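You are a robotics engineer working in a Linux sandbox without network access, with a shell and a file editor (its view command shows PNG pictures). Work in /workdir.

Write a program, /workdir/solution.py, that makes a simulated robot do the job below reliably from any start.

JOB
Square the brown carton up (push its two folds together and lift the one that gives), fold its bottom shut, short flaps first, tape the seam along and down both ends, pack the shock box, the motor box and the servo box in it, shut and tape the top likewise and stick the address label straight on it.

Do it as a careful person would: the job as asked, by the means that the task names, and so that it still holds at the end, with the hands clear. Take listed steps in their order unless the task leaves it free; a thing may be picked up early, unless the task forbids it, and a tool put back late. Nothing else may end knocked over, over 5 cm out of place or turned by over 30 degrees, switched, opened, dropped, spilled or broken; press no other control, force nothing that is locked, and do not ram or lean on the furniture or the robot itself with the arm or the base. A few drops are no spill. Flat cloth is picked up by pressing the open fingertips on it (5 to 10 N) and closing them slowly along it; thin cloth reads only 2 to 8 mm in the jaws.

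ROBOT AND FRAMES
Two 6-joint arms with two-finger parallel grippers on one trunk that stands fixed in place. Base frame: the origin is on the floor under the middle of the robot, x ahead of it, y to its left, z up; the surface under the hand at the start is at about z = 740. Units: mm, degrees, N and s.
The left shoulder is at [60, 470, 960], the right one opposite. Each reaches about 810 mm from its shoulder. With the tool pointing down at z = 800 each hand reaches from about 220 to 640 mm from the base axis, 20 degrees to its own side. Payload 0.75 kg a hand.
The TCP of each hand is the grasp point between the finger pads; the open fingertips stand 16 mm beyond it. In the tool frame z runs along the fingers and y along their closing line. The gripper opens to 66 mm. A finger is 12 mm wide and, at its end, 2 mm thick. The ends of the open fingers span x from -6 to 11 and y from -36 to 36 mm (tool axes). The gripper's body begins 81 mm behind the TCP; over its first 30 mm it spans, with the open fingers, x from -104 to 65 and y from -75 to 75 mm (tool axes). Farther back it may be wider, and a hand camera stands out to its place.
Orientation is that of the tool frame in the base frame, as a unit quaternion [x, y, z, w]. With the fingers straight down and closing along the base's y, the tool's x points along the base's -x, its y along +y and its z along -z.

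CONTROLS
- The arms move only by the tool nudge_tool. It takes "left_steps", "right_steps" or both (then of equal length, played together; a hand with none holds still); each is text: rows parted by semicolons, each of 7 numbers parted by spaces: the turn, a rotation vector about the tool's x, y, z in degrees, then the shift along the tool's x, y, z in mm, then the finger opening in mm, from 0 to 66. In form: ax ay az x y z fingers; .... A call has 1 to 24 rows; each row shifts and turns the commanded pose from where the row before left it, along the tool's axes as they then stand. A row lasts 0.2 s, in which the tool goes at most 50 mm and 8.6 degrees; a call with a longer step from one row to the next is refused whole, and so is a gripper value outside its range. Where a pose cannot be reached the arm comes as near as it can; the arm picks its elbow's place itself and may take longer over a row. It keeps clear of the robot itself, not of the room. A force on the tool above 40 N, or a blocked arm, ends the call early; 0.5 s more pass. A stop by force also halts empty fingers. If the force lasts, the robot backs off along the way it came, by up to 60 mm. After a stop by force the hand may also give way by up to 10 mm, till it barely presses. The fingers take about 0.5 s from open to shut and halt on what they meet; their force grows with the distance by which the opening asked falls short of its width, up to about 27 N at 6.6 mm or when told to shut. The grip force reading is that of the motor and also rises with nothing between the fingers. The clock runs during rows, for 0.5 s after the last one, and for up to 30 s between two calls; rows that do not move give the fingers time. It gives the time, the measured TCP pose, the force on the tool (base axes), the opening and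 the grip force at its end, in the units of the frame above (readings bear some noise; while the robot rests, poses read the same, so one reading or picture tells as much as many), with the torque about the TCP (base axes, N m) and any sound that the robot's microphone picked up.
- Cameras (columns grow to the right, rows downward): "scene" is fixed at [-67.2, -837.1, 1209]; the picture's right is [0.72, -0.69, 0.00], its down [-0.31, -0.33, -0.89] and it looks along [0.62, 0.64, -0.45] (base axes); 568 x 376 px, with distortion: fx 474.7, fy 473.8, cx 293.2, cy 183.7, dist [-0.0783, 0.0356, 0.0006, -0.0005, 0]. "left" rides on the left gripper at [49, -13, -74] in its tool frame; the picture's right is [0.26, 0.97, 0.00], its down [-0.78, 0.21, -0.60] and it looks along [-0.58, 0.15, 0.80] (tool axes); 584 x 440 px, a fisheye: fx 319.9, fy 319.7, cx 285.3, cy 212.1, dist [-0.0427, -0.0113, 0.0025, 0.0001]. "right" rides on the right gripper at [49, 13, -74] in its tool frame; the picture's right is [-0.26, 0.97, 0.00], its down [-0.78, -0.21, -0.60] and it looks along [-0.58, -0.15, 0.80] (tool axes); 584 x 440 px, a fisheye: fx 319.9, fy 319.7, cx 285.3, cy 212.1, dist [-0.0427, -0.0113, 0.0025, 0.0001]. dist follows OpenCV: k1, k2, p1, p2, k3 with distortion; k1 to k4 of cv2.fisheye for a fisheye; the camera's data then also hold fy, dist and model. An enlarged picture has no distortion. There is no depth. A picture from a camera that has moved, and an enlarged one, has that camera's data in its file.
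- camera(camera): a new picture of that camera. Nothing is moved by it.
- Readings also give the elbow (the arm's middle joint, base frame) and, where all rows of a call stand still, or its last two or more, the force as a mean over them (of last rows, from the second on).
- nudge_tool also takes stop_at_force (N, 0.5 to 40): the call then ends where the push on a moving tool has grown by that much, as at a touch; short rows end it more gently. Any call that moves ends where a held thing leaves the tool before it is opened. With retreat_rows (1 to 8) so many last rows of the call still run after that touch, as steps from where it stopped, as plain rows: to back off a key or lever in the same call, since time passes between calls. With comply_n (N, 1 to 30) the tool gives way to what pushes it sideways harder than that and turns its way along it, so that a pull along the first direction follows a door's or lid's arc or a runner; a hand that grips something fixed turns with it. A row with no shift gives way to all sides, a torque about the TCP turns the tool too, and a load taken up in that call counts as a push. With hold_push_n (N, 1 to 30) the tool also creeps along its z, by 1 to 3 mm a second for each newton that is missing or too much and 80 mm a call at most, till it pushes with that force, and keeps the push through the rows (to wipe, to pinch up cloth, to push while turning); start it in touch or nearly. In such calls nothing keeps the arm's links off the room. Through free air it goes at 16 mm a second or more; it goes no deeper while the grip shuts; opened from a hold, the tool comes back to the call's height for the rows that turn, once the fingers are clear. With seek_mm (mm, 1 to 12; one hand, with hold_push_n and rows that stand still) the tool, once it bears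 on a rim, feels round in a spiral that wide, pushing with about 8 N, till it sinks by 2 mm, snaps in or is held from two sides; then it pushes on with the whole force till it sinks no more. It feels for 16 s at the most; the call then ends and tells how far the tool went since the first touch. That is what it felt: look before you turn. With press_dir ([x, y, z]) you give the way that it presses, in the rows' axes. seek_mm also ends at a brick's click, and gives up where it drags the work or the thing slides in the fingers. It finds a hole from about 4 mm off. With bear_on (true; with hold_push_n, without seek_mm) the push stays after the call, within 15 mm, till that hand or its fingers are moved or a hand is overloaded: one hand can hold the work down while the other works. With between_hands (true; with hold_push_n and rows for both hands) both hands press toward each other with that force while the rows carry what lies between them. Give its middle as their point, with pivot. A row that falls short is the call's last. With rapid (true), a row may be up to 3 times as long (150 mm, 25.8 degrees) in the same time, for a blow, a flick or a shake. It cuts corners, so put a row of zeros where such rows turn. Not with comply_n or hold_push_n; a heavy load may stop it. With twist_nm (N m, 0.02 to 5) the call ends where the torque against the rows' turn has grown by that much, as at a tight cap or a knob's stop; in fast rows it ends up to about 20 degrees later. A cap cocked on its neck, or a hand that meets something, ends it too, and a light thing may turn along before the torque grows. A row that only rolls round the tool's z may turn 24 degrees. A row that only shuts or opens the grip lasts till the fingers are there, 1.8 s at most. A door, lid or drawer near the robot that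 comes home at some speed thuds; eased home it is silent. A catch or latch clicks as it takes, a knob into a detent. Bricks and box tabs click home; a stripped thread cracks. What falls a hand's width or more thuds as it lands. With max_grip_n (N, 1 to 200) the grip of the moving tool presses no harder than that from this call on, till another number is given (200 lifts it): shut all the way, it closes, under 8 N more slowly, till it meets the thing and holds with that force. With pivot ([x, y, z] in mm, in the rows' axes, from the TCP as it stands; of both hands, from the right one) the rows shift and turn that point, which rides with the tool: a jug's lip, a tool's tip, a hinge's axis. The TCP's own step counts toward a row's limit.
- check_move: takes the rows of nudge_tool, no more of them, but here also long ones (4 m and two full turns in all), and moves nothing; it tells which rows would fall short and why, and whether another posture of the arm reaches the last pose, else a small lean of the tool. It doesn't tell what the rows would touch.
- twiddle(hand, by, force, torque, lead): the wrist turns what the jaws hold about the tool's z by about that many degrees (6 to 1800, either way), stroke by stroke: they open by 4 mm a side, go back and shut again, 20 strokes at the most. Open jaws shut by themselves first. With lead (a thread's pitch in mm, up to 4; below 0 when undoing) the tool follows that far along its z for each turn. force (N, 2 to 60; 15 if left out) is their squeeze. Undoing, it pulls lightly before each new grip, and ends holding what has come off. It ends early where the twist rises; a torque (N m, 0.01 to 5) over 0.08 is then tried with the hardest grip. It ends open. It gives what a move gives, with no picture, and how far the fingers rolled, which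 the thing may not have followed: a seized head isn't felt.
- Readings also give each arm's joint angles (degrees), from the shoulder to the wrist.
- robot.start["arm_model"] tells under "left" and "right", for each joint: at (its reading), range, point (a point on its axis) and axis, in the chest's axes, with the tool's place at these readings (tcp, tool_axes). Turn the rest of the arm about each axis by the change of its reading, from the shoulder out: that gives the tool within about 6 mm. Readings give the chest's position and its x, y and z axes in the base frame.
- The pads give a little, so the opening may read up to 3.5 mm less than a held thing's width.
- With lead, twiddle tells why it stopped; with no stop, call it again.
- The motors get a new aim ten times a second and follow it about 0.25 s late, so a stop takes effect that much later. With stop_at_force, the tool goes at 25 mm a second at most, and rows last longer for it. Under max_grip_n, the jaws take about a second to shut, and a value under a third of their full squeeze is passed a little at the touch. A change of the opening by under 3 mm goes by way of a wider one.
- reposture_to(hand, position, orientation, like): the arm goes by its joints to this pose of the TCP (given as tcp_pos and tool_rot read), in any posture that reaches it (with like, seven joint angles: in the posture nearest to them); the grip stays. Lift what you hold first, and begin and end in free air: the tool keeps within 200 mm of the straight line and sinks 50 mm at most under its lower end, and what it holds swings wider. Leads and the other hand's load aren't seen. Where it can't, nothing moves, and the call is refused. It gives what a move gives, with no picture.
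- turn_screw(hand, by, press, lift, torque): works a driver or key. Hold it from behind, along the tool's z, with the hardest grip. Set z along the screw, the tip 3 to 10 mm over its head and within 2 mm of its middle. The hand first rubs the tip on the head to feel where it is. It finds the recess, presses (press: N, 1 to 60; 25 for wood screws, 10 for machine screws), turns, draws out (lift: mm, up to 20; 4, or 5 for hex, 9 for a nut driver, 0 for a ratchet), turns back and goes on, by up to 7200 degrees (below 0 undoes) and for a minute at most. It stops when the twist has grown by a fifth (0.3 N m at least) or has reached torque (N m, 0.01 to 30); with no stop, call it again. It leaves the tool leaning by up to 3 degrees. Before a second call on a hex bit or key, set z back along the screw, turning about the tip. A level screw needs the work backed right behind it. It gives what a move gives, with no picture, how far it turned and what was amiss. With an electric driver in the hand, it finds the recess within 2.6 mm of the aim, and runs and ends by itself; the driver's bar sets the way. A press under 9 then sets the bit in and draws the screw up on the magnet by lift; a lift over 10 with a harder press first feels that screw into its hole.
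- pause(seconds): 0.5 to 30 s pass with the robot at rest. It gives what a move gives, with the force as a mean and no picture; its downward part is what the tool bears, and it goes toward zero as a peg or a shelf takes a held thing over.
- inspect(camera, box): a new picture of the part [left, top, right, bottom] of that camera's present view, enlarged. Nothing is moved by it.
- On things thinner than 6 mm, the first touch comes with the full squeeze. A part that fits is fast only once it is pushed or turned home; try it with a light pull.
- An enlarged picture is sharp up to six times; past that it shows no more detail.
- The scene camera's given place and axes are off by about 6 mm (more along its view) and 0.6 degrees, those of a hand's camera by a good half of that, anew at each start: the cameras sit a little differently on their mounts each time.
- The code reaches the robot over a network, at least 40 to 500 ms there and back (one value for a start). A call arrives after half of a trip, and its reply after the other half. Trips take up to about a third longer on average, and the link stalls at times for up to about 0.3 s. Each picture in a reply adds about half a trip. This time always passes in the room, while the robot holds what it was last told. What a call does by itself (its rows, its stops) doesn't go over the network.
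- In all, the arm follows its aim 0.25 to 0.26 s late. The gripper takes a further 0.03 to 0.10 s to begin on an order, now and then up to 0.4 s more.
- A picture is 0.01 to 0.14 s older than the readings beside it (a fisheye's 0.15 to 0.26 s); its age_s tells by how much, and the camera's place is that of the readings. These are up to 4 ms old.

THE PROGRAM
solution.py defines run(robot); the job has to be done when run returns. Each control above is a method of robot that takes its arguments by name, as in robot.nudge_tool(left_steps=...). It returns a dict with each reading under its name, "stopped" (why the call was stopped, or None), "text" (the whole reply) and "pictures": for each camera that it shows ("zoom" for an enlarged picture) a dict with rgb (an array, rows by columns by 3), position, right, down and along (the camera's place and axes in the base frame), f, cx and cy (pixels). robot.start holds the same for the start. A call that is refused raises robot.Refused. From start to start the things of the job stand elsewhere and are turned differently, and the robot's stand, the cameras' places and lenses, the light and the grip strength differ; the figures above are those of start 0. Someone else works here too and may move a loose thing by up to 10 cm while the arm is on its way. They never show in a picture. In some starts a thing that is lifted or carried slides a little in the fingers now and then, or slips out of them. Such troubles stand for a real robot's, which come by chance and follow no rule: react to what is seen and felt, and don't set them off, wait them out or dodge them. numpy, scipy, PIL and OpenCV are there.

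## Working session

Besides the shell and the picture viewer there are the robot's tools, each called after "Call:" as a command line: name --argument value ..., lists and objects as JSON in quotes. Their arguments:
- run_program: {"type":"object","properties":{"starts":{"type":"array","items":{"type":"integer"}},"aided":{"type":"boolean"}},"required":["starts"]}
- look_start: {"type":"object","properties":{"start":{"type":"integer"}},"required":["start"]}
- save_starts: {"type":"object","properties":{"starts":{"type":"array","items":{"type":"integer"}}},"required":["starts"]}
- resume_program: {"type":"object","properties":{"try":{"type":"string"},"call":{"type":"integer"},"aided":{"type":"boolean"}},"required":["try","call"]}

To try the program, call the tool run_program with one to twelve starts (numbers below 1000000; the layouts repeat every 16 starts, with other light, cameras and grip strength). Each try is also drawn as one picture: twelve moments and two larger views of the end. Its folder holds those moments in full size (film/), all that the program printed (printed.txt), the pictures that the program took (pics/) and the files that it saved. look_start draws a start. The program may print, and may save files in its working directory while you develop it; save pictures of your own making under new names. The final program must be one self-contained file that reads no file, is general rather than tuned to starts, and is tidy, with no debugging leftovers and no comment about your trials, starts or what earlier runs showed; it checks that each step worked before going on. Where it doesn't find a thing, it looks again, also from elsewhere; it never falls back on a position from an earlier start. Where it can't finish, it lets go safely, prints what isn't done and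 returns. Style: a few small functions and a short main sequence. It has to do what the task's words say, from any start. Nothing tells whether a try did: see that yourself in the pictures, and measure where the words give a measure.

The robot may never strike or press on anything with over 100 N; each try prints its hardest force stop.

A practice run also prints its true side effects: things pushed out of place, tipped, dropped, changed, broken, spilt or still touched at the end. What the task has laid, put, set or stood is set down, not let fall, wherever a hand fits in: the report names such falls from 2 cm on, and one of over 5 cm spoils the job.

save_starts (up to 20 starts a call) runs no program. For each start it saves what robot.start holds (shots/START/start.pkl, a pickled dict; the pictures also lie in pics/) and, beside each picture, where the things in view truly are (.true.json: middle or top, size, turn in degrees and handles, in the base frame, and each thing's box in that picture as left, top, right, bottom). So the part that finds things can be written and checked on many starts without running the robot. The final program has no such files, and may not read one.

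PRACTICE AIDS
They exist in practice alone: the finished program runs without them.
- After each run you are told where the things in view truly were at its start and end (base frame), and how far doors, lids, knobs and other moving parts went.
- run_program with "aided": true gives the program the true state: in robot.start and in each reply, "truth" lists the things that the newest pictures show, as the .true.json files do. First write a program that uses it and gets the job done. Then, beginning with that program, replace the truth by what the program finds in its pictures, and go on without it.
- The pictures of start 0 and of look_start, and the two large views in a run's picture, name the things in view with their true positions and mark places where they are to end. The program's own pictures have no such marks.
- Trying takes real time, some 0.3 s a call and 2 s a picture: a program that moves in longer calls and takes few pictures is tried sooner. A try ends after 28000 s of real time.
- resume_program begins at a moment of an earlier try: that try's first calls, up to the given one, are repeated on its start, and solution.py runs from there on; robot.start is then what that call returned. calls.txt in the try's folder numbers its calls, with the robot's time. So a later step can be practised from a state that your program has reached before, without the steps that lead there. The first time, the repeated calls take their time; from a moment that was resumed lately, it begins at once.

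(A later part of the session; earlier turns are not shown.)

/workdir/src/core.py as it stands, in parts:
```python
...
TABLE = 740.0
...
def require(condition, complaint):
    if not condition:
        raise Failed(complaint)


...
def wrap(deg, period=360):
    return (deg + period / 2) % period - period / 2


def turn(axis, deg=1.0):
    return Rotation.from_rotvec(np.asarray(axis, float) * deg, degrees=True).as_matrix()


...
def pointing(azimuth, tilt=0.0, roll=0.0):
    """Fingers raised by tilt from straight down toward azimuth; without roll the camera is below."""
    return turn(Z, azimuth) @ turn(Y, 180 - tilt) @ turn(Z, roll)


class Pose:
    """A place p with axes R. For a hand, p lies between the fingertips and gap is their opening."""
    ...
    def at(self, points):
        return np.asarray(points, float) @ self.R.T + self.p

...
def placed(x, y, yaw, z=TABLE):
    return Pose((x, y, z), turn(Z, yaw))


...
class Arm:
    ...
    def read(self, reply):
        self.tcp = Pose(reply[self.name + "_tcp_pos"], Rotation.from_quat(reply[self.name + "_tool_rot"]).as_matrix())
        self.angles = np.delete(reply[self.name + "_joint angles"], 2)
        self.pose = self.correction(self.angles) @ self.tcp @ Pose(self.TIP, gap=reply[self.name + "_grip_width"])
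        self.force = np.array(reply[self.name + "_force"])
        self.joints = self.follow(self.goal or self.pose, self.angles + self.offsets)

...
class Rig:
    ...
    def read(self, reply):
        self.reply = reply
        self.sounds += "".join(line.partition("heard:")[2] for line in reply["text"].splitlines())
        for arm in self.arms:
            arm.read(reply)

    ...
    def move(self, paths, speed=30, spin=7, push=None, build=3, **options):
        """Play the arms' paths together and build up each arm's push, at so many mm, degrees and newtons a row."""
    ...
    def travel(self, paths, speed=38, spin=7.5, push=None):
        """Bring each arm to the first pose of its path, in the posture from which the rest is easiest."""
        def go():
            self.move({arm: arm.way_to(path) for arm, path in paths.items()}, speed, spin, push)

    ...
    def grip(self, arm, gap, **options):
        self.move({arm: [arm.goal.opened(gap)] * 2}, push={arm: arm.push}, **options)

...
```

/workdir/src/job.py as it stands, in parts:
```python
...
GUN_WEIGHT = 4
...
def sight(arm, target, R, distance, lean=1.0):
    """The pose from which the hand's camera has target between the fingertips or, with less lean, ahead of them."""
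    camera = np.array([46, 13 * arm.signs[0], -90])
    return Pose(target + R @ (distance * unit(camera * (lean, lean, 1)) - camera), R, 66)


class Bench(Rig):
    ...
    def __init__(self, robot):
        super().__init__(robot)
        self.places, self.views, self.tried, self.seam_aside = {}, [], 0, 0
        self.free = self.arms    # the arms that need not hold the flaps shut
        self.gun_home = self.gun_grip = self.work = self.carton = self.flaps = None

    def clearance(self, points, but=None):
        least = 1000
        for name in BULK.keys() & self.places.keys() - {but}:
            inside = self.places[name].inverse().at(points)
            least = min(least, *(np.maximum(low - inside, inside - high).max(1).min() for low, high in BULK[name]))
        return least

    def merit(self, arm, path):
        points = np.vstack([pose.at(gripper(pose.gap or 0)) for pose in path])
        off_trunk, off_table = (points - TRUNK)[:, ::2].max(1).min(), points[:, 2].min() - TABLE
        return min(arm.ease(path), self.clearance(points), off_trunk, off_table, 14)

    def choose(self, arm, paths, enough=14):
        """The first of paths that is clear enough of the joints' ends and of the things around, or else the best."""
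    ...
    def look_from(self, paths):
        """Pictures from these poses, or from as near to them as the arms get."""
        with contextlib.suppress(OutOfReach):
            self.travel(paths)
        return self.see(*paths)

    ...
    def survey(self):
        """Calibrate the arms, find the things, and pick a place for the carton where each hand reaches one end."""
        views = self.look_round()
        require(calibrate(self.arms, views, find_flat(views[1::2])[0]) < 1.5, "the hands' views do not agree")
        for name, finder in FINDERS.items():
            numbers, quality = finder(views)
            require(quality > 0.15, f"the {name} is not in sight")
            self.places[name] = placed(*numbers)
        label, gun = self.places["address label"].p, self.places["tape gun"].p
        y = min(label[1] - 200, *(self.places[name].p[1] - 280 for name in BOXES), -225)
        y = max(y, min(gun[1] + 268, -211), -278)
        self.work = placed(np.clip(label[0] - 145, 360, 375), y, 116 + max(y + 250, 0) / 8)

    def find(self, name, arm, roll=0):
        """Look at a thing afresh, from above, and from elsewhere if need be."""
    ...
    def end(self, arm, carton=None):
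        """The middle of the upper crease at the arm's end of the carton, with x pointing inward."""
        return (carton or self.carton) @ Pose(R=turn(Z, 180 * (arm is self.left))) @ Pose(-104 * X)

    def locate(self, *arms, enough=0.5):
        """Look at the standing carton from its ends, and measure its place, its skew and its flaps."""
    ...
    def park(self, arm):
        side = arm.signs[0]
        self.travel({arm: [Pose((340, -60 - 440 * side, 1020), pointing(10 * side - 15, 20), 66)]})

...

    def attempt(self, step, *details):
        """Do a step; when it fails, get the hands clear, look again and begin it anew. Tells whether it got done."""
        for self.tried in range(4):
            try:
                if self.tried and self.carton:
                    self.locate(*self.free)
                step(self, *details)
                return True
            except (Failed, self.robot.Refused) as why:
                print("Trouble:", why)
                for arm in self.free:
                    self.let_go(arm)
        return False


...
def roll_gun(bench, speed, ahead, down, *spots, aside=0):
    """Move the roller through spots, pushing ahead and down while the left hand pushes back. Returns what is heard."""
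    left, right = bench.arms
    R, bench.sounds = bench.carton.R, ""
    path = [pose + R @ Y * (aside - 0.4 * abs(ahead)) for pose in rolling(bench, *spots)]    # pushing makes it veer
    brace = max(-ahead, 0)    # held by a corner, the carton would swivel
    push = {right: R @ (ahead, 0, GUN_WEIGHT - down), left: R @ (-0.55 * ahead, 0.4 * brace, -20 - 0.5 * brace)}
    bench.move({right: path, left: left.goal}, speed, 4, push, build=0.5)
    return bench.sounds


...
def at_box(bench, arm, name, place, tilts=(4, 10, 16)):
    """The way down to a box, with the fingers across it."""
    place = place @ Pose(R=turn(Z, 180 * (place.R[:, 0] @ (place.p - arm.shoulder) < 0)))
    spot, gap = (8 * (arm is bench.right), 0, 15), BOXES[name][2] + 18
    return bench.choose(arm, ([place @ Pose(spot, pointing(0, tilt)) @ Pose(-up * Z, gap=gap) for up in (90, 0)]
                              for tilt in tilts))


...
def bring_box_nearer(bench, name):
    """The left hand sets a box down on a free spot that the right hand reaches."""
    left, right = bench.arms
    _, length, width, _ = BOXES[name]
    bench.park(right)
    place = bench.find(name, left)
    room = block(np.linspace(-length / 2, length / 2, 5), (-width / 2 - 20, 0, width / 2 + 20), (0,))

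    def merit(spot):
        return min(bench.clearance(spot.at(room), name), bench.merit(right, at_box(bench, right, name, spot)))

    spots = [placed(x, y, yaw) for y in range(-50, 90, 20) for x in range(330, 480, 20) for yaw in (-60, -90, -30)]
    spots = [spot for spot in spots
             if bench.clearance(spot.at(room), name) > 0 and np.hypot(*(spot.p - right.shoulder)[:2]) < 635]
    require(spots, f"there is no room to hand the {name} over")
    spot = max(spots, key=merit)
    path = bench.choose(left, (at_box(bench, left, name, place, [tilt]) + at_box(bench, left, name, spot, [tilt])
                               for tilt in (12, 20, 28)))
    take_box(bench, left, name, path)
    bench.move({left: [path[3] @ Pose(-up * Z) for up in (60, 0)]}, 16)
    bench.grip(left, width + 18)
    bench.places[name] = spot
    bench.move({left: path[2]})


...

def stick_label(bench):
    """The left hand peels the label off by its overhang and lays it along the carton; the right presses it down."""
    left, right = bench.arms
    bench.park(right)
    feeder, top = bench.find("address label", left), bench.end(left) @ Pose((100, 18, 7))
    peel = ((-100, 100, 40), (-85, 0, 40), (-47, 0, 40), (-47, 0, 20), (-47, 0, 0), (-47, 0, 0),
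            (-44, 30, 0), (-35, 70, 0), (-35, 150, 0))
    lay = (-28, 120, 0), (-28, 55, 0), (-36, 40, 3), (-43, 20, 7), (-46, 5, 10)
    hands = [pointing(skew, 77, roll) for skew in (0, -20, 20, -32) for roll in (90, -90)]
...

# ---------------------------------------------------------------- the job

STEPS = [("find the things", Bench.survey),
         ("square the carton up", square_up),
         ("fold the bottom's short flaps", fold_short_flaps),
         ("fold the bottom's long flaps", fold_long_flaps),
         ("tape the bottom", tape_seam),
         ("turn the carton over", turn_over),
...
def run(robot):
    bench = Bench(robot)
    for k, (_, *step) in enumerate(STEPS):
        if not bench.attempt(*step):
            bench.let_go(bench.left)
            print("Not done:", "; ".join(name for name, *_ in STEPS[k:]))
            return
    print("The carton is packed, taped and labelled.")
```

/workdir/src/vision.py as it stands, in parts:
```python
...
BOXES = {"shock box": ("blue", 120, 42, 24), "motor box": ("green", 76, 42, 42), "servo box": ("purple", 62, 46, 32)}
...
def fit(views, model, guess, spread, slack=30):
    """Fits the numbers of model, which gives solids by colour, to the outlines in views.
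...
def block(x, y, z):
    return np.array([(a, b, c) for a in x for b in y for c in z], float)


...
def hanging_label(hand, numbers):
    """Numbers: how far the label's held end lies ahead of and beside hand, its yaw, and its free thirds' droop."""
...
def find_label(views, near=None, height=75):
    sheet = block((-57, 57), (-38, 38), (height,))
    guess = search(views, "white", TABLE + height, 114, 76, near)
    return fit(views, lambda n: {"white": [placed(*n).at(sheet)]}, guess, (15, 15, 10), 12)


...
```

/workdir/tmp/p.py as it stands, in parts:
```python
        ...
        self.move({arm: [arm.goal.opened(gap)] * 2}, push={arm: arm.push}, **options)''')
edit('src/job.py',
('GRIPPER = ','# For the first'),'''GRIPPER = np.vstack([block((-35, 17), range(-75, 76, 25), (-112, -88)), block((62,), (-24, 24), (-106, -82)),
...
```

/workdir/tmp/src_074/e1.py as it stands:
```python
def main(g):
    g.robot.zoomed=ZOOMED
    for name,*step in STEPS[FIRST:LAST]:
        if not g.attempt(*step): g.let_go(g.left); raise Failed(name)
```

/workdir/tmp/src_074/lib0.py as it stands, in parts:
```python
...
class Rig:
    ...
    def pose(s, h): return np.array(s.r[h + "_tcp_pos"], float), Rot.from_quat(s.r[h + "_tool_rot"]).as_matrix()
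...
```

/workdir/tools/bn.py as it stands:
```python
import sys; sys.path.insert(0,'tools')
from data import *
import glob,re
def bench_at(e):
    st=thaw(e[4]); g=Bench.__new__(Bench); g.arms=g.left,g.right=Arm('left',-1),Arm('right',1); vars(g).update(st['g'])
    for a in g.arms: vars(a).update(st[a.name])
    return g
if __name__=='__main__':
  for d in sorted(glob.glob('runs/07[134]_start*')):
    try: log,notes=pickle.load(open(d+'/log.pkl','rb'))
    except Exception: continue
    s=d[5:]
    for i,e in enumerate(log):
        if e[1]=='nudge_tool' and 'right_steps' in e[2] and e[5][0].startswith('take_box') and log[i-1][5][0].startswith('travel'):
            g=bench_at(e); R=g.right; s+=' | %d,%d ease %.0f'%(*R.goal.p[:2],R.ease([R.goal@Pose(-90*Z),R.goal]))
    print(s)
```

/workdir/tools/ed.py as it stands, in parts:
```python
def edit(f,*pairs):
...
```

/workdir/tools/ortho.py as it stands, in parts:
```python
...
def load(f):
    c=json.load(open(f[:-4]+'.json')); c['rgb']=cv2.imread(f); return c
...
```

```bash
cd /workdir; cat > tmp/e.py <<'E'
import sys; sys.path.insert(0,'tools')
from ed import edit
edit('src/job.py',
('''    brace = max(-ahead, 0)''','''    bench.move({right: path, left: left.goal}, speed'''),
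'''    brace = (3.2, 2.4, -24) if ahead < 0 else (-0.55 * ahead, 0, -20)    # held by a corner, the carton tends to swivel
    push = {right: R @ (ahead, 0, GUN_WEIGHT - down), left: R @ brace}
''',
'''        self.gun_home = self.gun_grip = self.work = self.carton = self.flaps = None
''','''        self.gun_home = self.gun_grip = self.brink = self.work = self.carton = self.flaps = None
''',
'''        self.work = placed(np.clip(label[0] - 145''','''        self.brink = min(self.places[name].p[0] for name in BOXES) - 45    # the table may end not much nearer
        self.work = placed(np.clip(label[0] - 145''',
('''    def merit(spot):
        return min(bench.clearance(spot.at(room)''','''    require(spots, f"there is no room'''),
'''    def merit(spot):
        return min(bench.clearance(spot.at(room), name), bench.merit(right, at_box(bench, right, name, spot)),
                   bench.merit(left, at_box(bench, left, name, spot, (12, 20, 28))) + 3, spot.p[0] / 6 - 39)

    spots = [placed(x, y, yaw) for y in range(-50, 90, 20) for x in range(270, 480, 20) for yaw in (-60, -90, -30)
             if x > bench.brink and np.hypot(x - right.shoulder[0], y - right.shoulder[1]) < 635]
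    spots = [spot for spot in spots if bench.clearance(spot.at(room), name) > 0]
''',
('''def stick_label(bench):''','''

# ---------------------------------------------------------------- the job'''),
'''def lay_label(bench, top):
    """The left hand peels the label off by its overhang and lays it along the carton, without letting go."""
    left, right = bench.arms
    bench.park(right)
    feeder = bench.find("address label", left)
    peel = ((-100, 100, 40), (-85, 0, 40), (-47, 0, 40), (-47, 0, 20), (-47, 0, 0), (-47, 0, 0),
            (-44, 30, 0), (-35, 70, 0), (-35, 150, 0))
    lay = (-28, 120, 0), (-28, 55, 0), (-36, 40, 3), (-43, 20, 7), (-46, 5, 10)
    hands = [pointing(skew, 77, roll) for skew in (0, -20, 20, -32) for roll in (90, -90)]
    path = bench.choose(left, ([feeder @ Pose((x, 0, 75 + z), R, gap) for x, z, gap in peel]
                               + [top @ Pose((x, 0, z), turn(Y, dip) @ R, 0) for x, z, dip in lay] for R in hands))
    bench.travel({left: path})
    bench.move({left: path[1]})
    bench.move({left: path[2:9]}, 8)
    bench.travel({left: path[9:]}, 20)
    views = bench.look_from({right: [sight(right, top.p, top.R @ pointing(180, 50, 180), 340, 0.8)]})
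    numbers, quality = fit(views, lambda n: hanging_label(top @ Pose((-28, 0, 117)), n),
                           (-10, 0, 0, 20, 30), (6, 6, 8, 20, 20), 20)
    askew = numbers[2] if quality > 0.5 and abs(numbers[2]) > 4 else 0
    bench.move({left: [Pose(pose.p, turn(Z, -askew) @ pose.R) for pose in path[10:]]}, 6)


def label_askew(bench, top):
    """By how many degrees the label lies askew on the carton, or None if it does not show there."""
    numbers, quality = find_label(bench.views, top.p, top.p[2] - TABLE)
    shown = quality > 0.3 and np.linalg.norm(numbers[:2] - top.p[:2]) < 45
    return abs(wrap(numbers[2] - top.yaw, 180)) if shown else None


def stick_label(bench):
    """Lay the label on, and press it down with the right hand from its free end to the held one."""
    left, right = bench.arms
    top = bench.end(left) @ Pose((100, 18, 7))

    def dab(x, up):
        return top @ Pose((x, 0, up), pointing(180, 35), 30)

    def press(*places):
        for x in places:
            bench.move({right: [right.goal + Z * 15, dab(x, 15)]}, 12)
            bench.move({right: dab(x, 0)}, 5, push={right: -6 * Z})

    if not bench.tried or label_askew(bench, top) is None:
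        lay_label(bench, top)
    bench.travel({right: [dab(90, 70), dab(-48, 0)]})
    press(45, 10)
    if left.goal.gap == 0:
        bench.grip(left, 8)
        bench.move({left: left.goal + top.R @ (-40, 0, 3)}, 5)
        bench.move({left: left.goal + top.R @ (-60, 0, 80)})
    press(-20, -48)
    bench.move({right: [right.goal + Z * 20, dab(40, 120)]}, 15)
    bench.locate()
    askew = label_askew(bench, top)
    require(askew is not None, "the label is not on the carton")
    if askew > 8:
        print("Not done: the label is not straight")
''')
E
python3 tmp/e.py; awk 'length>120 {print FILENAME":"FNR": "$0}' src/core.py src/vision.py src/job.py; python3 tools/mk.py :; grep -n "pack" tools/dry.py | head; time GAM=53 python3 tools/dry.py > tmp/dry.txt; cut -c1-250 tmp/dry.txt
```

```text
51:                        elif n in S.BOXES and not(part=='finger' and re.search('box|pack',s.where[0])): ds[n[:5]]=box_dist(P,pl.at(Z*(6+S.BOXES[n][3]/2)),pl.R,S.BOXES[n][1:])
0:W-267,1179s,468  1:W-225,1172s,458  2:W-225,1189s,469  3:W-278,1143s,451  4:W-225,1198s,471  5:W-262,1161s,456  6:W-211,1190s,467  7:W-230,1224s,484  8:W-225,1191s,469  9:W-211,1193s,468  10:W-225,1196s,471  11:W-270,1129s,444  12:W-261,1156s,456  
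pack:1370 841 | R/rail/carton=-5@all; R/cam/carton=-3@all;
pack:1372 841 | R/rail/carton=-5@all; R/cam/carton=-3@all;
pack:1373 841 | R/rail/carton=-5@all; R/cam/carton=-3@all;
lay_label:1387 stick_label:1421 0 | L/merit=0:0 15:1;
bend_long_f:1004 fold_long_f:1035 841 | R/rail/gun=9:0;
fold_long_f:1035 841 | R/rail/gun=9:0;
bend_long_f:1004 fold_long_f:1039 841 | R/rail/gun=9:5;
fold_long_f:1042 841 | R/rail/gun=9:5;
pressing:794 pinch_upper_flap:842 0 | L/merit=15:0;
pinch_upper:854 square_up:876 None | L/finger/motor=15:1; L/LIMIT=[ 69 69 42 -39 30 53]@15;
pinch_upper:855 square_up:876 None | L/LIMIT=[ 69 69 46 -38 31 53]@15; L/finger/motor=15:1;
pinch_upper:868 square_up:876 None | L/LIMIT=[ 69 69 45 -38 31 53]@15; L/finger/motor=15:1;
lay_label:1391 stick_label:1421 841 | L/LIMIT=[ 56 68 51 71 -37 33]@15;
[ 517. -323.] 45
[ 457. -263.] 45
[ 373. -295.] -3
[ 455. -290.] -3

real	2m11.234s
user	4m16.612s
sys	0m0.184s
```

```bash
cd /workdir; cat > tmp/q.py <<'E'
import sys; sys.path.insert(0,'tools')
from bn import *
import time
seen=set()
for d in sorted(glob.glob('runs/07[134]_start*')+glob.glob('runs/066_start*'))[::-1]:
    L=int(d.split('start')[1])%16
    if L in seen: continue
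    try: log,notes=pickle.load(open(d+'/log.pkl','rb'))
    except Exception: continue
    if not any('stick_label' in ' '.join(e[5]) for e in log): continue
    seen.add(L); s='%2d'%L; brink=min(v.p[0] for k,v in bench_at(log[45]).places.items() if k in BOXES)-45; s+=' brink %d'%brink
    for i,e in enumerate(log):
        if e[1]=='nudge_tool' and 'left_steps' in e[2] and e[5][0].startswith('take_box') and log[i-1][5][0].startswith('travel'):
            bench=bench_at(e); left,right=bench.arms; name=min((k for k in BOXES if k in bench.places),key=lambda k:np.linalg.norm(bench.places[k].p-left.goal.p))
            _, length, width, _ = BOXES[name]; t=time.time()
            room = block(np.linspace(-length / 2, length / 2, 5), (-width / 2 - 20, 0, width / 2 + 20), (0,))
            def merits(spot):
                return (bench.clearance(spot.at(room), name), bench.merit(right, at_box(bench, right, name, spot)),
                   bench.merit(left, at_box(bench, left, name, spot, (12, 20, 28))) + 3, spot.p[0] / 6 - 39)
            spots = [placed(x, y, yaw) for y in range(-50, 90, 20) for x in range(270, 480, 20) for yaw in (-60, -90, -30)
             if x > brink and np.hypot(x - right.shoulder[0], y - right.shoulder[1]) < 635]
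            spots = [spot for spot in spots if bench.clearance(spot.at(room), name) > 0]
            sp=max(spots,key=lambda p:min(merits(p))); s+=' | %s %d,%d,%d %s'%(name[:5],*sp.p[:2],round(sp.yaw),np.round(merits(sp)[:3]).astype(int))
    print(s)
E
python3 tmp/q.py | sort -n
```

```text
 0 brink 257 | shock 330,-10,-60 [25 14 17] | motor 330,-10,-60 [44 14 17] | servo 330,-10,-60 [45 14 17]
 1 brink 241 | shock 270,-10,-60 [11  9  7] | shock 270,-10,-60 [11  9  7] | shock 270,-10,-60 [11  9  7] | servo 350,30,-90 [39 14 17]
 2 brink 290 | shock 330,30,-60 [19 13 17] | shock 330,30,-60 [19 13 17] | shock 330,30,-60 [19 13 17] | motor 350,10,-90 [24 14 17] | servo 350,10,-90 [30 14 17]
 3 brink 355 | motor 370,-30,-60 [19 14 17]
 4 brink 249 | shock 310,10,-30 [16 14 17] | motor 330,10,-30 [16 14 17] | servo 330,10,-60 [47 14 17]
 5 brink 337 | shock 450,-50,-90 [ 6  7 12] | servo 350,-30,-90 [42 14 17]
 6 brink 276 | shock 330,30,-30 [10 12 17] | shock 330,30,-30 [10 12 17] | motor 330,50,-90 [48 14 17] | servo 330,50,-90 [53 14 17]
 7 brink 287 | shock 330,10,-60 [16 14 17] | motor 330,10,-60 [20 14 17] | servo 330,10,-60 [48 14 17]
 8 brink 298 | shock 330,30,-60 [22 13 17] | motor 330,30,-90 [21 13 17] | servo 350,30,-90 [48 14 17]
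 9 brink 304 | shock 330,50,-90 [23 13 17] | motor 330,50,-90 [35 13 17] | servo 330,50,-90 [47 13 17]
10 brink 285 | shock 350,30,-90 [20 14 17] | motor 350,10,-90 [23 14 16] | servo 330,10,-90 [46 14 17]
11 brink 267 | servo 330,-30,-60 [49 14 17]
12 brink 286 | shock 430,-10,-90 [13 12 17] | servo 330,-10,-60 [54 14 17]
13 brink 265 | shock 430,10,-90 [21 11 12] | servo 330,-10,-30 [23 14 17]
15 brink 335 | motor 410,-50,-60 [17 14 17]
```

```bash
cd /workdir; cat > tmp/e.py <<'E'
import sys; sys.path.insert(0,'tools')
from ed import edit
edit('src/job.py',
'def attempt(self, step, *details):','def attempt(self, name, step, *details):',
'''                print("Trouble:", why)''','''                print(f"Could not {name} at attempt {self.tried + 1}: {why}")''',
'''    for k, (_, *step) in enumerate(STEPS):''','''    for k, step in enumerate(STEPS):''')
edit('src/e1.py','g.attempt(*step)','g.attempt(name,*step)')
E
python3 tmp/e.py; python3 tools/mk.py :; GAM=53 python3 tools/dry.py 1 3 | cut -c1-200 | grep -v "^pack:"
cat > tools/final.sh <<'E'
cat src/core.py src/vision.py src/job.py > solution.py
python3 - <<'P'
import ast,collections,builtins,re
s=open('solution.py').read(); t=ast.parse(s)
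words=collections.Counter(re.findall(r'\w+',s))
for n in ast.walk(t):
    if isinstance(n,(ast.FunctionDef,ast.ClassDef)) and words[n.name]<2 and not n.name.startswith('__'): print('unused def',n.name)
    if isinstance(n,ast.FunctionDef):
        st={x.id for x in ast.walk(n) if isinstance(x,ast.Name) and isinstance(x.ctx,ast.Store)}|{a.arg for a in n.args.args}
        ld={x.id for x in ast.walk(n) if isinstance(x,ast.Name) and isinstance(x.ctx,ast.Load)}
        if st-ld-{'_','self'}: print('unused local',n.name,st-ld-{'_','self'})
g={}; exec(s,g)
allst={x.id for x in ast.walk(t) if isinstance(x,ast.Name) and isinstance(x.ctx,ast.Store)}|{x.arg for x in ast.walk(t) if isinstance(x,ast.arg)}|{x.name for x in ast.walk(t) if isinstance(x,(ast.FunctionDef,ast.ExceptHandler))}
import symtable
def walk(tb):
    for y in tb.get_symbols():
        if y.is_global() and y.is_referenced() and y.get_name() not in g and not hasattr(builtins,y.get_name()): print('undefined',tb.get_name(),y.get_name())
    for c in tb.get_children(): walk(c)
walk(symtable.symtable(s,'s','exec'))
print([k for k in g if k.isupper() and words[k]<2], len(s.splitlines()), max(map(len,s.splitlines())))
P
E
bash tools/final.sh; grep -n -B3 -A2 "^# -----" solution.py | head -40; grep -n "#" solution.py | grep -v -- "-----" | cut -c1-170; cp -r src tmp/src_075
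```

```text
1:W-225,1172s,458  3:W-278,1143s,451  
unused def run
undefined top name
undefined top a
undefined top b
undefined top c
[] 1463 120
24-        raise Failed(complaint)
25-
26-
27:# ---------------------------------------------------------------- geometry
28-
29-def sin(deg):
--
103-    return Pose((x, y, z), turn(Z, yaw))
104-
105-
106:# ---------------------------------------------------------------- arms
107-
108-class Arm:
--
319-        require(least < arm.pose.gap < most, f"the {arm.name} hand does not hold the {thing}")
320-
321-
322:# ---------------------------------------------------------------- seeing
323-
324-# Ranges of hue (degrees) and strength in the plane of log(red / green) and log(blue / green).
--
516-    return np.median(abs(errors(steps)))
517-
518-
519:# ---------------------------------------------------------------- the shapes of the things
520-
521-def block(x, y, z):
--
603-           **{name: functools.partial(find_box, name) for name in BOXES}}
604-
605-
606:# ---------------------------------------------------------------- the bench
607-
608-GUN_WEIGHT = 4
--
785-        return False
786-
787-
788:# ---------------------------------------------------------------- squaring the carton up
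789-
115:    STIFFNESS = np.array([1.1, 6.0, 4.0, 1.2, 1.1, 0.2])    # N m per degree
123:        self.point = np.zeros(3)    # where the push acts, in the hand's axes
124:        self.offsets = np.zeros(6)    # true joint angles less their readings
125:        self.mount = Pose()    # where the camera truly sits, seen from where it is said to
208:        beyond = max(q[1] + 0.5 - self.LIMITS[1, 1], 0)    # the elbow does what the shoulder cannot
300:        for _ in range(2):    # a wrist may stall where it passes through straight, and go on from there
324:# Ranges of hue (degrees) and strength in the plane of log(red / green) and log(blue / green).
529:# The height of the carton's upper creases after none, one and two quarter turns.
531:# The tape gun, from the middle of its handle: x toward its head, z up as it lies on the table.
609:NEAR, FAR = 1, -1    # the carton's long sides, and their places among its flaps
610:TRUNK = 178, 0, 840    # just off the upper front edge of the robot's trunk
611:# The room that things take, as the opposite corners of blocks.
617:# For the first look round, by the left and the right hand: a place on the table, how to point, and from how far.
646:        self.free = self.arms    # the arms that need not hold the flaps shut
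699:        self.brink = min(self.places[name].p[0] for name in BOXES) - 45    # the table may end not much nearer
705:        anywhere = last.p if name == "address label" else None    # other things are as white as the label
1108:    path = [pose + R @ Y * (aside - 0.4 * abs(ahead)) for pose in rolling(bench, *spots)]    # pushing makes it veer
1109:    brace = (3.2, 2.4, -24) if ahead < 0 else (-0.55 * ahead, 0, -20)    # held by a corner, the carton tends to swivel
1149:    if contrast > 0.095:    # else tape hides it already
1191:        if lag[2] < 14:    # else the roller sits on the edge
1253:    holds = (47, 0), (58, 180), (38, 0), (52, 180), (58, 0), (65, 180)    # tilts and rolls at which the pads touch
```

Call:
run_program --starts '[8003,8015,8001,8010,8013,8014,8002,8006,8007,8008,8012,8005]' --aided false

```text
start 8003: the program ran to its end; ended at 1174 s after 449 calls; force stops 0; side effects: none; picture: runs/075_start8003/film.png
truly, at the start (base frame, mm): brown carton middle [430.0, -216.0, 742.0], turned -72.0 degrees; shock box middle [395.0, 44.0, 758.0], turned 92.0 degrees; brown carton inside top [388.0, -230.0, 818.0], turned -72.0 degrees; motor box middle [473.0, 106.0, 767.0], turned 92.0 degrees; servo box middle [477.0, -9.0, 762.0], turned 92.0 degrees; address label middle [608.0, -36.0, 815.0], turned -120.0 degrees; brown carton back wall middle [477.0, -358.0, 751.0], turned to 178.0 degrees (shut 90.0, open 0.0); brown carton back bottom flap middle [392.0, -386.0, 751.0], turned to 0.0 degrees (shut 90.0, open 0.0); brown carton back top flap middle [561.0, -331.0, 751.0], turned to 0.0 degrees (shut 90.0, open 0.0); brown carton left wall middle [421.0, -187.0, 748.0], turned to 2.0 degrees (shut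 90.0, open 0.0); brown carton front bottom flap middle [346.0, -243.0, 742.0], turned to 0.0 degrees (shut 90.0, open 0.0); brown carton left bottom flap middle [340.0, -213.0, 748.0], turned to 0.0 degrees (shut 90.0, open 0.0); brown carton front top flap middle [515.0, -188.0, 742.0], turned to 0.0 degrees (shut 90.0, open 0.0); brown carton left top flap middle [501.0, -161.0, 748.0], turned to 0.0 degrees (shut 90.0, open 0.0); red tape gun middle [488.0, -603.0, 769.0], turned 2.0 degrees; spares board middle [436.0, 55.0, 743.0], turned 92.0 degrees
truly, at the end (base frame, mm): brown carton middle [438.0, -244.0, 792.0], turned -63.0 degrees; address label middle [382.0, -265.0, 845.0], turned -153.0 degrees; brown carton left top flap middle [339.0, -219.0, 839.0], turned to 90.5 degrees (shut 90.0, open 0.0); brown carton right top flap middle [401.0, -341.0, 838.0], turned to 91.9 degrees (shut 90.0, open 0.0); brown carton left wall middle [321.0, -185.0, 792.0], turned to 89.5 degrees (shut 90.0, open 0.0); brown carton right wall middle [418.0, -375.0, 792.0], turned to 89.5 degrees (shut 90.0, open 0.0); brown carton back top flap middle [335.0, -298.0, 843.0], turned to 90.0 degrees (shut 90.0, open 0.0); brown carton front top flap middle [404.0, -262.0, 843.0], turned to 90.4 degrees (shut 90.0, open 0.0); red tape gun middle [495.0, -607.0, 769.0], turned 1.0 degrees; spares board middle [436.0, 55.0, 743.0], turned 92.0 degrees; brown carton back wall middle [301.0, -315.0, 792.0], turned to 90.5 degrees (shut 90.0, open 0.0); label feeder middle [631.0, -49.0, 777.0], turned -120.0 degrees
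truly, parts that move: brown carton back wall turns from 90 (shut) to 0 (open) degrees: 178 at the start, 45 to 178 on the way, 90.5 at the end; brown carton back bottom flap turns from 90 (shut) to 0 (open) degrees: 0 at the start, -52.5 to 90.5 on the way, 90 at the end; brown carton back top flap turns from 90 (shut) to 0 (open) degrees: 0 at the start, -20 to 90.4 on the way, 90 at the end; brown carton left wall turns from 90 (shut) to 0 (open) degrees: 2 at the start, 2 to 135 on the way, 89.5 at the end; brown carton front bottom flap turns from 90 (shut) to 0 (open) degrees: 0 at the start, -1.7 to 90.4 on the way, 90 at the end; brown carton left bottom flap turns from 90 (shut) to 0 (open) degrees: 0 at the start, 0 to 141.5 on the way, 89.7 at the end; brown carton front top flap turns from 90 (shut) to 0 (open) degrees: 0 at the start, -111.1 to 90.5 on the way, 90.4 at the end; brown carton left top flap turns from 90 (shut) to 0 (open) degrees: 0 at the start, -72 to 141.2 on the way, 90.5 at the end
The carton is packed, taped and labelled.

start 8015: the program ran to its end; ended at 1161 s after 445 calls; force stops 0; side effects: none; picture: runs/075_start8015/film.png
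truly, at the start (base frame, mm): shock box middle [464.0, -8.0, 758.0], turned -81.0 degrees; brown carton inside top [443.0, -324.0, 818.0], turned -84.0 degrees; motor box middle [395.0, -80.0, 767.0], turned -81.0 degrees; servo box middle [376.0, 35.0, 762.0], turned -81.0 degrees; address label middle [611.0, -78.0, 815.0], turned -91.0 degrees; brown carton back bottom flap middle [415.0, -478.0, 751.0], turned to 0.0 degrees (shut 90.0, open 0.0); brown carton back wall middle [503.0, -469.0, 751.0], turned to 178.0 degrees (shut 90.0, open 0.0); brown carton front bottom flap middle [399.0, -329.0, 742.0], turned to 0.0 degrees (shut 90.0, open 0.0); brown carton left bottom flap middle [400.0, -299.0, 748.0], turned to 0.0 degrees (shut 90.0, open 0.0); brown carton left wall middle [485.0, -290.0, 748.0], turned to 2.0 degrees (shut 90.0, open 0.0); brown carton back top flap middle [592.0, -460.0, 751.0], turned to 0.0 degrees (shut 90.0, open 0.0); red tape gun middle [503.0, -643.0, 769.0], turned 1.0 degrees; brown carton front top flap middle [576.0, -311.0, 742.0], turned to 0.0 degrees (shut 90.0, open 0.0); brown carton left top flap middle [569.0, -281.0, 748.0], turned to 0.0 degrees (shut 90.0, open 0.0)
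truly, at the end (base frame, mm): brown carton middle [443.0, -246.0, 792.0], turned -64.0 degrees; address label middle [385.0, -267.0, 847.0], turned -155.0 degrees; brown carton right top flap middle [403.0, -343.0, 838.0], turned to 91.7 degrees (shut 90.0, open 0.0); brown carton left top flap middle [345.0, -218.0, 839.0], turned to 90.2 degrees (shut 90.0, open 0.0); brown carton right wall middle [421.0, -377.0, 792.0], turned to 88.7 degrees (shut 90.0, open 0.0); brown carton left wall middle [327.0, -184.0, 792.0], turned to 88.7 degrees (shut 90.0, open 0.0); brown carton back top flap middle [340.0, -299.0, 843.0], turned to 89.8 degrees (shut 90.0, open 0.0); brown carton front top flap middle [408.0, -262.0, 843.0], turned to 90.4 degrees (shut 90.0, open 0.0); spares board middle [424.0, -24.0, 743.0], turned -81.0 degrees; red tape gun middle [519.0, -644.0, 769.0], turned -1.0 degrees; brown carton back wall middle [306.0, -315.0, 792.0], turned to 91.3 degrees (shut 90.0, open 0.0); label feeder middle [637.0, -78.0, 777.0], turned -91.0 degrees
truly, parts that move: brown carton back bottom flap turns from 90 (shut) to 0 (open) degrees: 0 at the start, -56.6 to 90.4 on the way, 90 at the end; brown carton back wall turns from 90 (shut) to 0 (open) degrees: 178 at the start, 45 to 178 on the way, 91.3 at the end; brown carton front bottom flap turns from 90 (shut) to 0 (open) degrees: 0 at the start, -2.7 to 90.4 on the way, 90 at the end; brown carton left bottom flap turns from 90 (shut) to 0 (open) degrees: 0 at the start, 0 to 155.1 on the way, 89.7 at the end; brown carton left wall turns from 90 (shut) to 0 (open) degrees: 2 at the start, 2 to 135 on the way, 88.7 at the end; brown carton back top flap turns from 90 (shut) to 0 (open) degrees: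 0 at the start, -20.2 to 90.4 on the way, 89.8 at the end; brown carton front top flap turns from 90 (shut) to 0 (open) degrees: 0 at the start, -105.2 to 90.4 on the way, 90.4 at the end; brown carton left top flap turns from 90 (shut) to 0 (open) degrees: 0 at the start, -69.7 to 141.2 on the way, 90.2 at the end
The carton is packed, taped and labelled.

start 8001: the program ran to its end; ended at 1296 s after 460 calls; force stops 0; side effects: none; picture: runs/075_start8001/film.png
truly, at the start (base frame, mm): brown carton middle [375.0, -240.0, 742.0], turned -90.0 degrees; shock box middle [379.0, 163.0, 758.0], turned -76.0 degrees; brown carton inside top [330.0, -240.0, 818.0], turned -90.0 degrees; motor box middle [317.0, 85.0, 767.0], turned -76.0 degrees; servo box middle [288.0, 198.0, 762.0], turned -76.0 degrees; address label middle [494.0, -15.0, 815.0], turned -90.0 degrees; spares board middle [341.0, 143.0, 743.0], turned -76.0 degrees; brown carton left wall middle [375.0, -210.0, 748.0], turned to 2.0 degrees (shut 90.0, open 0.0); brown carton left bottom flap middle [290.0, -210.0, 748.0], turned to 0.0 degrees (shut 90.0, open 0.0); label feeder middle [520.0, -15.0, 777.0], turned -90.0 degrees; brown carton front bottom flap middle [286.0, -240.0, 742.0], turned to 0.0 degrees (shut 90.0, open 0.0); brown carton left top flap middle [460.0, -210.0, 748.0], turned to 0.0 degrees (shut 90.0, open 0.0); brown carton front top flap middle [464.0, -240.0, 742.0], turned to 0.0 degrees (shut 90.0, open 0.0); brown carton back wall middle [375.0, -390.0, 751.0], turned to 178.0 degrees (shut 90.0, open 0.0); brown carton back bottom flap middle [286.0, -390.0, 751.0], turned to 0.0 degrees (shut 90.0, open 0.0); brown carton back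 top flap middle [464.0, -390.0, 751.0], turned to 0.0 degrees (shut 90.0, open 0.0)
truly, at the end (base frame, mm): brown carton middle [427.0, -189.0, 792.0], turned -61.0 degrees; address label middle [376.0, -214.0, 848.0], turned -153.0 degrees; brown carton left top flap middle [328.0, -168.0, 839.0], turned to 90.3 degrees (shut 90.0, open 0.0); brown carton right top flap middle [393.0, -289.0, 838.0], turned to 91.8 degrees (shut 90.0, open 0.0); brown carton left wall middle [309.0, -135.0, 792.0], turned to 88.7 degrees (shut 90.0, open 0.0); brown carton right wall middle [413.0, -322.0, 792.0], turned to 88.7 degrees (shut 90.0, open 0.0); brown carton front top flap middle [394.0, -208.0, 843.0], turned to 90.4 degrees (shut 90.0, open 0.0); brown carton back top flap middle [328.0, -248.0, 843.0], turned to 89.8 degrees (shut 90.0, open 0.0); red tape gun middle [417.0, -633.0, 769.0], turned -1.0 degrees; spares board middle [341.0, 143.0, 743.0], turned -76.0 degrees; label feeder middle [520.0, -15.0, 777.0], turned -90.0 degrees; brown carton back wall middle [294.0, -267.0, 792.0], turned to 91.3 degrees (shut 90.0, open 0.0); orange t-shirt middle [620.0, 184.0, 775.0], its own corners (two of the hem, then the upper outer ends) [[624.0, 265.0, 742.0], [643.0, 189.0, 741.0], [522.0, 168.0, 741.0], [693.0, 245.0, 743.0]], the middle of its top edge [568.0, 92.0, 742.0], 17% lying open
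truly, parts that move: brown carton left wall turns from 90 (shut) to 0 (open) degrees: 2 at the start, 2 to 135 on the way, 88.7 at the end; brown carton left bottom flap turns from 90 (shut) to 0 (open) degrees: 0 at the start, 0 to 155.5 on the way, 89.7 at the end; brown carton front bottom flap turns from 90 (shut) to 0 (open) degrees: 0 at the start, -2.3 to 90.4 on the way, 90 at the end; brown carton left top flap turns from 90 (shut) to 0 (open) degrees: 0 at the start, -72.4 to 141.2 on the way, 90.3 at the end; brown carton front top flap turns from 90 (shut) to 0 (open) degrees: 0 at the start, -110.6 to 90.4 on the way, 90.4 at the end; brown carton back wall turns from 90 (shut) to 0 (open) degrees: 178 at the start, 45 to 178 on the way, 91.3 at the end; brown carton back bottom flap turns from 90 (shut) to 0 (open) degrees: 0 at the start, -56 to 90.4 on the way, 90 at the end; brown carton back top flap turns from 90 (shut) to 0 (open) degrees: 0 at the start, -20.1 to 90.4 on the way, 89.8 at the end
The carton is packed, taped and labelled.

start 8010: the program ran to its end; ended at 1263 s after 475 calls; force stops 0; side effects: none; picture: runs/075_start8010/film.png
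truly, at the start (base frame, mm): brown carton middle [432.0, -230.0, 742.0], turned -99.0 degrees; shock box middle [412.0, 208.0, 758.0], turned -92.0 degrees; brown carton inside top [388.0, -223.0, 818.0], turned -99.0 degrees; motor box middle [330.0, 150.0, 767.0], turned -92.0 degrees; servo box middle [334.0, 266.0, 762.0], turned -92.0 degrees; address label middle [536.0, 26.0, 815.0], turned -87.0 degrees; brown carton left bottom flap middle [353.0, -187.0, 748.0], turned to 0.0 degrees (shut 90.0, open 0.0); brown carton left wall middle [437.0, -201.0, 748.0], turned to 2.0 degrees (shut 90.0, open 0.0); brown carton front bottom flap middle [345.0, -216.0, 742.0], turned to 0.0 degrees (shut 90.0, open 0.0); brown carton left top flap middle [521.0, -214.0, 748.0], turned to 0.0 degrees (shut 90.0, open 0.0); brown carton front top flap middle [520.0, -244.0, 742.0], turned to 0.0 degrees (shut 90.0, open 0.0); brown carton back wall middle [408.0, -378.0, 751.0], turned to 178.0 degrees (shut 90.0, open 0.0); brown carton back bottom flap middle [321.0, -364.0, 751.0], turned to 0.0 degrees (shut 90.0, open 0.0); spares board middle [370.0, 199.0, 743.0], turned -92.0 degrees; brown carton back top flap middle [496.0, -392.0, 751.0], turned to 0.0 degrees (shut 90.0, open 0.0); label feeder middle [562.0, 28.0, 777.0], turned -87.0 degrees
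truly, at the end (base frame, mm): brown carton middle [447.0, -188.0, 792.0], turned -62.0 degrees; address label middle [390.0, -212.0, 847.0], turned -154.0 degrees; brown carton left top flap middle [348.0, -165.0, 839.0], turned to 90.2 degrees (shut 90.0, open 0.0); brown carton right top flap middle [412.0, -287.0, 838.0], turned to 91.8 degrees (shut 90.0, open 0.0); brown carton left wall middle [329.0, -132.0, 792.0], turned to 88.7 degrees (shut 90.0, open 0.0); brown carton right wall middle [431.0, -320.0, 792.0], turned to 88.7 degrees (shut 90.0, open 0.0); brown carton back top flap middle [347.0, -246.0, 843.0], turned to 89.7 degrees (shut 90.0, open 0.0); brown carton front top flap middle [413.0, -206.0, 843.0], turned to 90.3 degrees (shut 90.0, open 0.0); red tape gun middle [445.0, -567.0, 769.0], turned 4.0 degrees; brown carton back wall middle [313.0, -264.0, 792.0], turned to 91.3 degrees (shut 90.0, open 0.0); label feeder middle [562.0, 28.0, 777.0], turned -87.0 degrees; spares board middle [370.0, 199.0, 743.0], turned -92.0 degrees
truly, parts that move: brown carton left bottom flap turns from 90 (shut) to 0 (open) degrees: 0 at the start, 0 to 156 on the way, 89.7 at the end; brown carton left wall turns from 90 (shut) to 0 (open) degrees: 2 at the start, 2 to 135 on the way, 88.7 at the end; brown carton front bottom flap turns from 90 (shut) to 0 (open) degrees: 0 at the start, -3 to 90.4 on the way, 90 at the end; brown carton left top flap turns from 90 (shut) to 0 (open) degrees: 0 at the start, -75 to 141.2 on the way, 90.2 at the end; brown carton front top flap turns from 90 (shut) to 0 (open) degrees: 0 at the start, -113.5 to 90.4 on the way, 90.3 at the end; brown carton back wall turns from 90 (shut) to 0 (open) degrees: 178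 at the start, 45 to 178 on the way, 91.3 at the end; brown carton back bottom flap turns from 90 (shut) to 0 (open) degrees: 0 at the start, -52 to 90.4 on the way, 90 at the end; brown carton back top flap turns from 90 (shut) to 0 (open) degrees: 0 at the start, -21.1 to 90.4 on the way, 89.7 at the end
The carton is packed, taped and labelled.

start 8013: the program ran to its end; ended at 1178 s after 454 calls; force stops 0; side effects: none; picture: runs/075_start8013/film.png
truly, at the start (base frame, mm): brown carton middle [462.0, -220.0, 742.0], turned -103.0 degrees; shock box middle [393.0, 105.0, 758.0], turned -76.0 degrees; brown carton inside top [419.0, -210.0, 818.0], turned -103.0 degrees; motor box middle [330.0, 27.0, 767.0], turned -76.0 degrees; servo box middle [302.0, 140.0, 762.0], turned -76.0 degrees; address label middle [544.0, 35.0, 815.0], turned -90.0 degrees; brown carton back bottom flap middle [342.0, -347.0, 751.0], turned to 0.0 degrees (shut 90.0, open 0.0); brown carton back wall middle [429.0, -367.0, 751.0], turned to 178.0 degrees (shut 90.0, open 0.0); brown carton front bottom flap middle [376.0, -201.0, 742.0], turned to 0.0 degrees (shut 90.0, open 0.0); brown carton left bottom flap middle [386.0, -172.0, 748.0], turned to 0.0 degrees (shut 90.0, open 0.0); brown carton left wall middle [469.0, -191.0, 748.0], turned to 2.0 degrees (shut 90.0, open 0.0); brown carton right bottom flap middle [339.0, -377.0, 744.0], turned to -0.0 degrees (shut 90.0, open 0.0); brown carton back top flap middle [516.0, -386.0, 751.0], turned to 0.0 degrees (shut 90.0, open 0.0); brown carton front top flap middle [549.0, -240.0, 742.0], turned to 0.0 degrees (shut 90.0, open 0.0); brown carton left top flap middle [552.0, -210.0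, 748.0], turned to 0.0 degrees (shut 90.0, open 0.0); spares board middle [355.0, 85.0, 743.0], turned -76.0 degrees
truly, at the end (base frame, mm): brown carton middle [437.0, -220.0, 792.0], turned -64.0 degrees; address label middle [388.0, -238.0, 846.0], turned -156.0 degrees; brown carton left top flap middle [339.0, -192.0, 838.0], turned to 91.0 degrees (shut 90.0, open 0.0); brown carton right top flap middle [398.0, -317.0, 838.0], turned to 91.5 degrees (shut 90.0, open 0.0); brown carton left wall middle [322.0, -158.0, 792.0], turned to 88.7 degrees (shut 90.0, open 0.0); brown carton right wall middle [415.0, -351.0, 792.0], turned to 88.7 degrees (shut 90.0, open 0.0); brown carton front top flap middle [403.0, -236.0, 843.0], turned to 90.4 degrees (shut 90.0, open 0.0); brown carton back top flap middle [335.0, -273.0, 843.0], turned to 90.0 degrees (shut 90.0, open 0.0); red tape gun middle [456.0, -576.0, 769.0], turned 7.0 degrees; spares board middle [355.0, 86.0, 743.0], turned -76.0 degrees; brown carton back wall middle [300.0, -289.0, 792.0], turned to 91.3 degrees (shut 90.0, open 0.0); label feeder middle [570.0, 35.0, 777.0], turned -90.0 degrees
truly, parts that move: brown carton back bottom flap turns from 90 (shut) to 0 (open) degrees: 0 at the start, -54.2 to 90.4 on the way, 90 at the end; brown carton back wall turns from 90 (shut) to 0 (open) degrees: 178 at the start, 45 to 178 on the way, 91.3 at the end; brown carton front bottom flap turns from 90 (shut) to 0 (open) degrees: 0 at the start, -3.1 to 90.4 on the way, 90 at the end; brown carton left bottom flap turns from 90 (shut) to 0 (open) degrees: 0 at the start, 0 to 157.8 on the way, 89.7 at the end; brown carton left wall turns from 90 (shut) to 0 (open) degrees: 2 at the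 start, 2 to 135 on the way, 88.7 at the end; brown carton right bottom flap turns from 90 (shut) to 0 (open) degrees: -0 at the start, -0 to 151.1 on the way, 89.7 at the end; brown carton back top flap turns from 90 (shut) to 0 (open) degrees: 0 at the start, -19.6 to 90.4 on the way, 90 at the end; brown carton front top flap turns from 90 (shut) to 0 (open) degrees: 0 at the start, -109.5 to 90.4 on the way, 90.4 at the end
The carton is packed, taped and labelled.

start 8014: the program ran to its end; ended at 1234 s after 467 calls; force stops 0; side effects: none; picture: runs/075_start8014/film.png
truly, at the start (base frame, mm): brown carton middle [458.0, -222.0, 742.0], turned -84.0 degrees; shock box middle [360.0, 155.0, 758.0], turned 93.0 degrees; brown carton inside top [413.0, -227.0, 818.0], turned -84.0 degrees; motor box middle [437.0, 219.0, 767.0], turned 93.0 degrees; servo box middle [442.0, 103.0, 762.0], turned 93.0 degrees; address label middle [551.0, -11.0, 815.0], turned -93.0 degrees; brown carton back wall middle [473.0, -371.0, 751.0], turned to 178.0 degrees (shut 90.0, open 0.0); brown carton back bottom flap middle [385.0, -381.0, 751.0], turned to 0.0 degrees (shut 90.0, open 0.0); brown carton back top flap middle [562.0, -362.0, 751.0], turned to 0.0 degrees (shut 90.0, open 0.0); brown carton left wall middle [455.0, -192.0, 748.0], turned to 2.0 degrees (shut 90.0, open 0.0); brown carton front bottom flap middle [369.0, -231.0, 742.0], turned to 0.0 degrees (shut 90.0, open 0.0); brown carton left bottom flap middle [370.0, -201.0, 748.0], turned to 0.0 degrees (shut 90.0, open 0.0); brown carton front top flap middle [546.0, -213.0, 742.0], turned to 0.0 degrees (shut 90.0, open 0.0); brown carton left top flap middle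 [539.0, -184.0, 748.0], turned to 0.0 degrees (shut 90.0, open 0.0); spares board middle [401.0, 167.0, 743.0], turned 93.0 degrees; label feeder middle [577.0, -13.0, 777.0], turned -93.0 degrees
truly, at the end (base frame, mm): brown carton middle [431.0, -192.0, 792.0], turned -61.0 degrees; address label middle [373.0, -217.0, 845.0], turned -153.0 degrees; brown carton left top flap middle [332.0, -169.0, 839.0], turned to 90.6 degrees (shut 90.0, open 0.0); brown carton right top flap middle [396.0, -291.0, 838.0], turned to 91.6 degrees (shut 90.0, open 0.0); brown carton left wall middle [313.0, -136.0, 792.0], turned to 88.7 degrees (shut 90.0, open 0.0); brown carton right wall middle [415.0, -324.0, 792.0], turned to 88.7 degrees (shut 90.0, open 0.0); brown carton back top flap middle [331.0, -250.0, 843.0], turned to 89.9 degrees (shut 90.0, open 0.0); brown carton front top flap middle [397.0, -210.0, 843.0], turned to 90.4 degrees (shut 90.0, open 0.0); red tape gun middle [483.0, -581.0, 769.0], turned 6.0 degrees; brown carton back wall middle [297.0, -268.0, 792.0], turned to 91.3 degrees (shut 90.0, open 0.0); spares board middle [401.0, 167.0, 743.0], turned 93.0 degrees; label feeder middle [577.0, -13.0, 777.0], turned -93.0 degrees; brown carton front bottom flap middle [397.0, -210.0, 742.0], turned to 90.0 degrees (shut 90.0, open 0.0)
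truly, parts that move: brown carton back wall turns from 90 (shut) to 0 (open) degrees: 178 at the start, 45 to 178 on the way, 91.3 at the end; brown carton back bottom flap turns from 90 (shut) to 0 (open) degrees: 0 at the start, -53.9 to 90.4 on the way, 90 at the end; brown carton back top flap turns from 90 (shut) to 0 (open) degrees: 0 at the start, -21.5 to 90.4 on the way, 89.9 at the end; brown carton left wall turns from 90 (shut) to 0 (open) degrees: 2 at the start, 2 to 135 on the way, 88.7 at the end; brown carton front bottom flap turns from 90 (shut) to 0 (open) degrees: 0 at the start, -2.7 to 90.4 on the way, 90 at the end; brown carton left bottom flap turns from 90 (shut) to 0 (open) degrees: 0 at the start, 0 to 153.6 on the way, 89.7 at the end; brown carton front top flap turns from 90 (shut) to 0 (open) degrees: 0 at the start, -113.7 to 90.4 on the way, 90.4 at the end; brown carton left top flap turns from 90 (shut) to 0 (open) degrees: 0 at the start, -73.6 to 141.3 on the way, 90.6 at the end
The carton is packed, taped and labelled.

start 8002: the program ran to its end; ended at 1213 s after 471 calls; force stops 0; side effects: none; picture: runs/075_start8002/film.png
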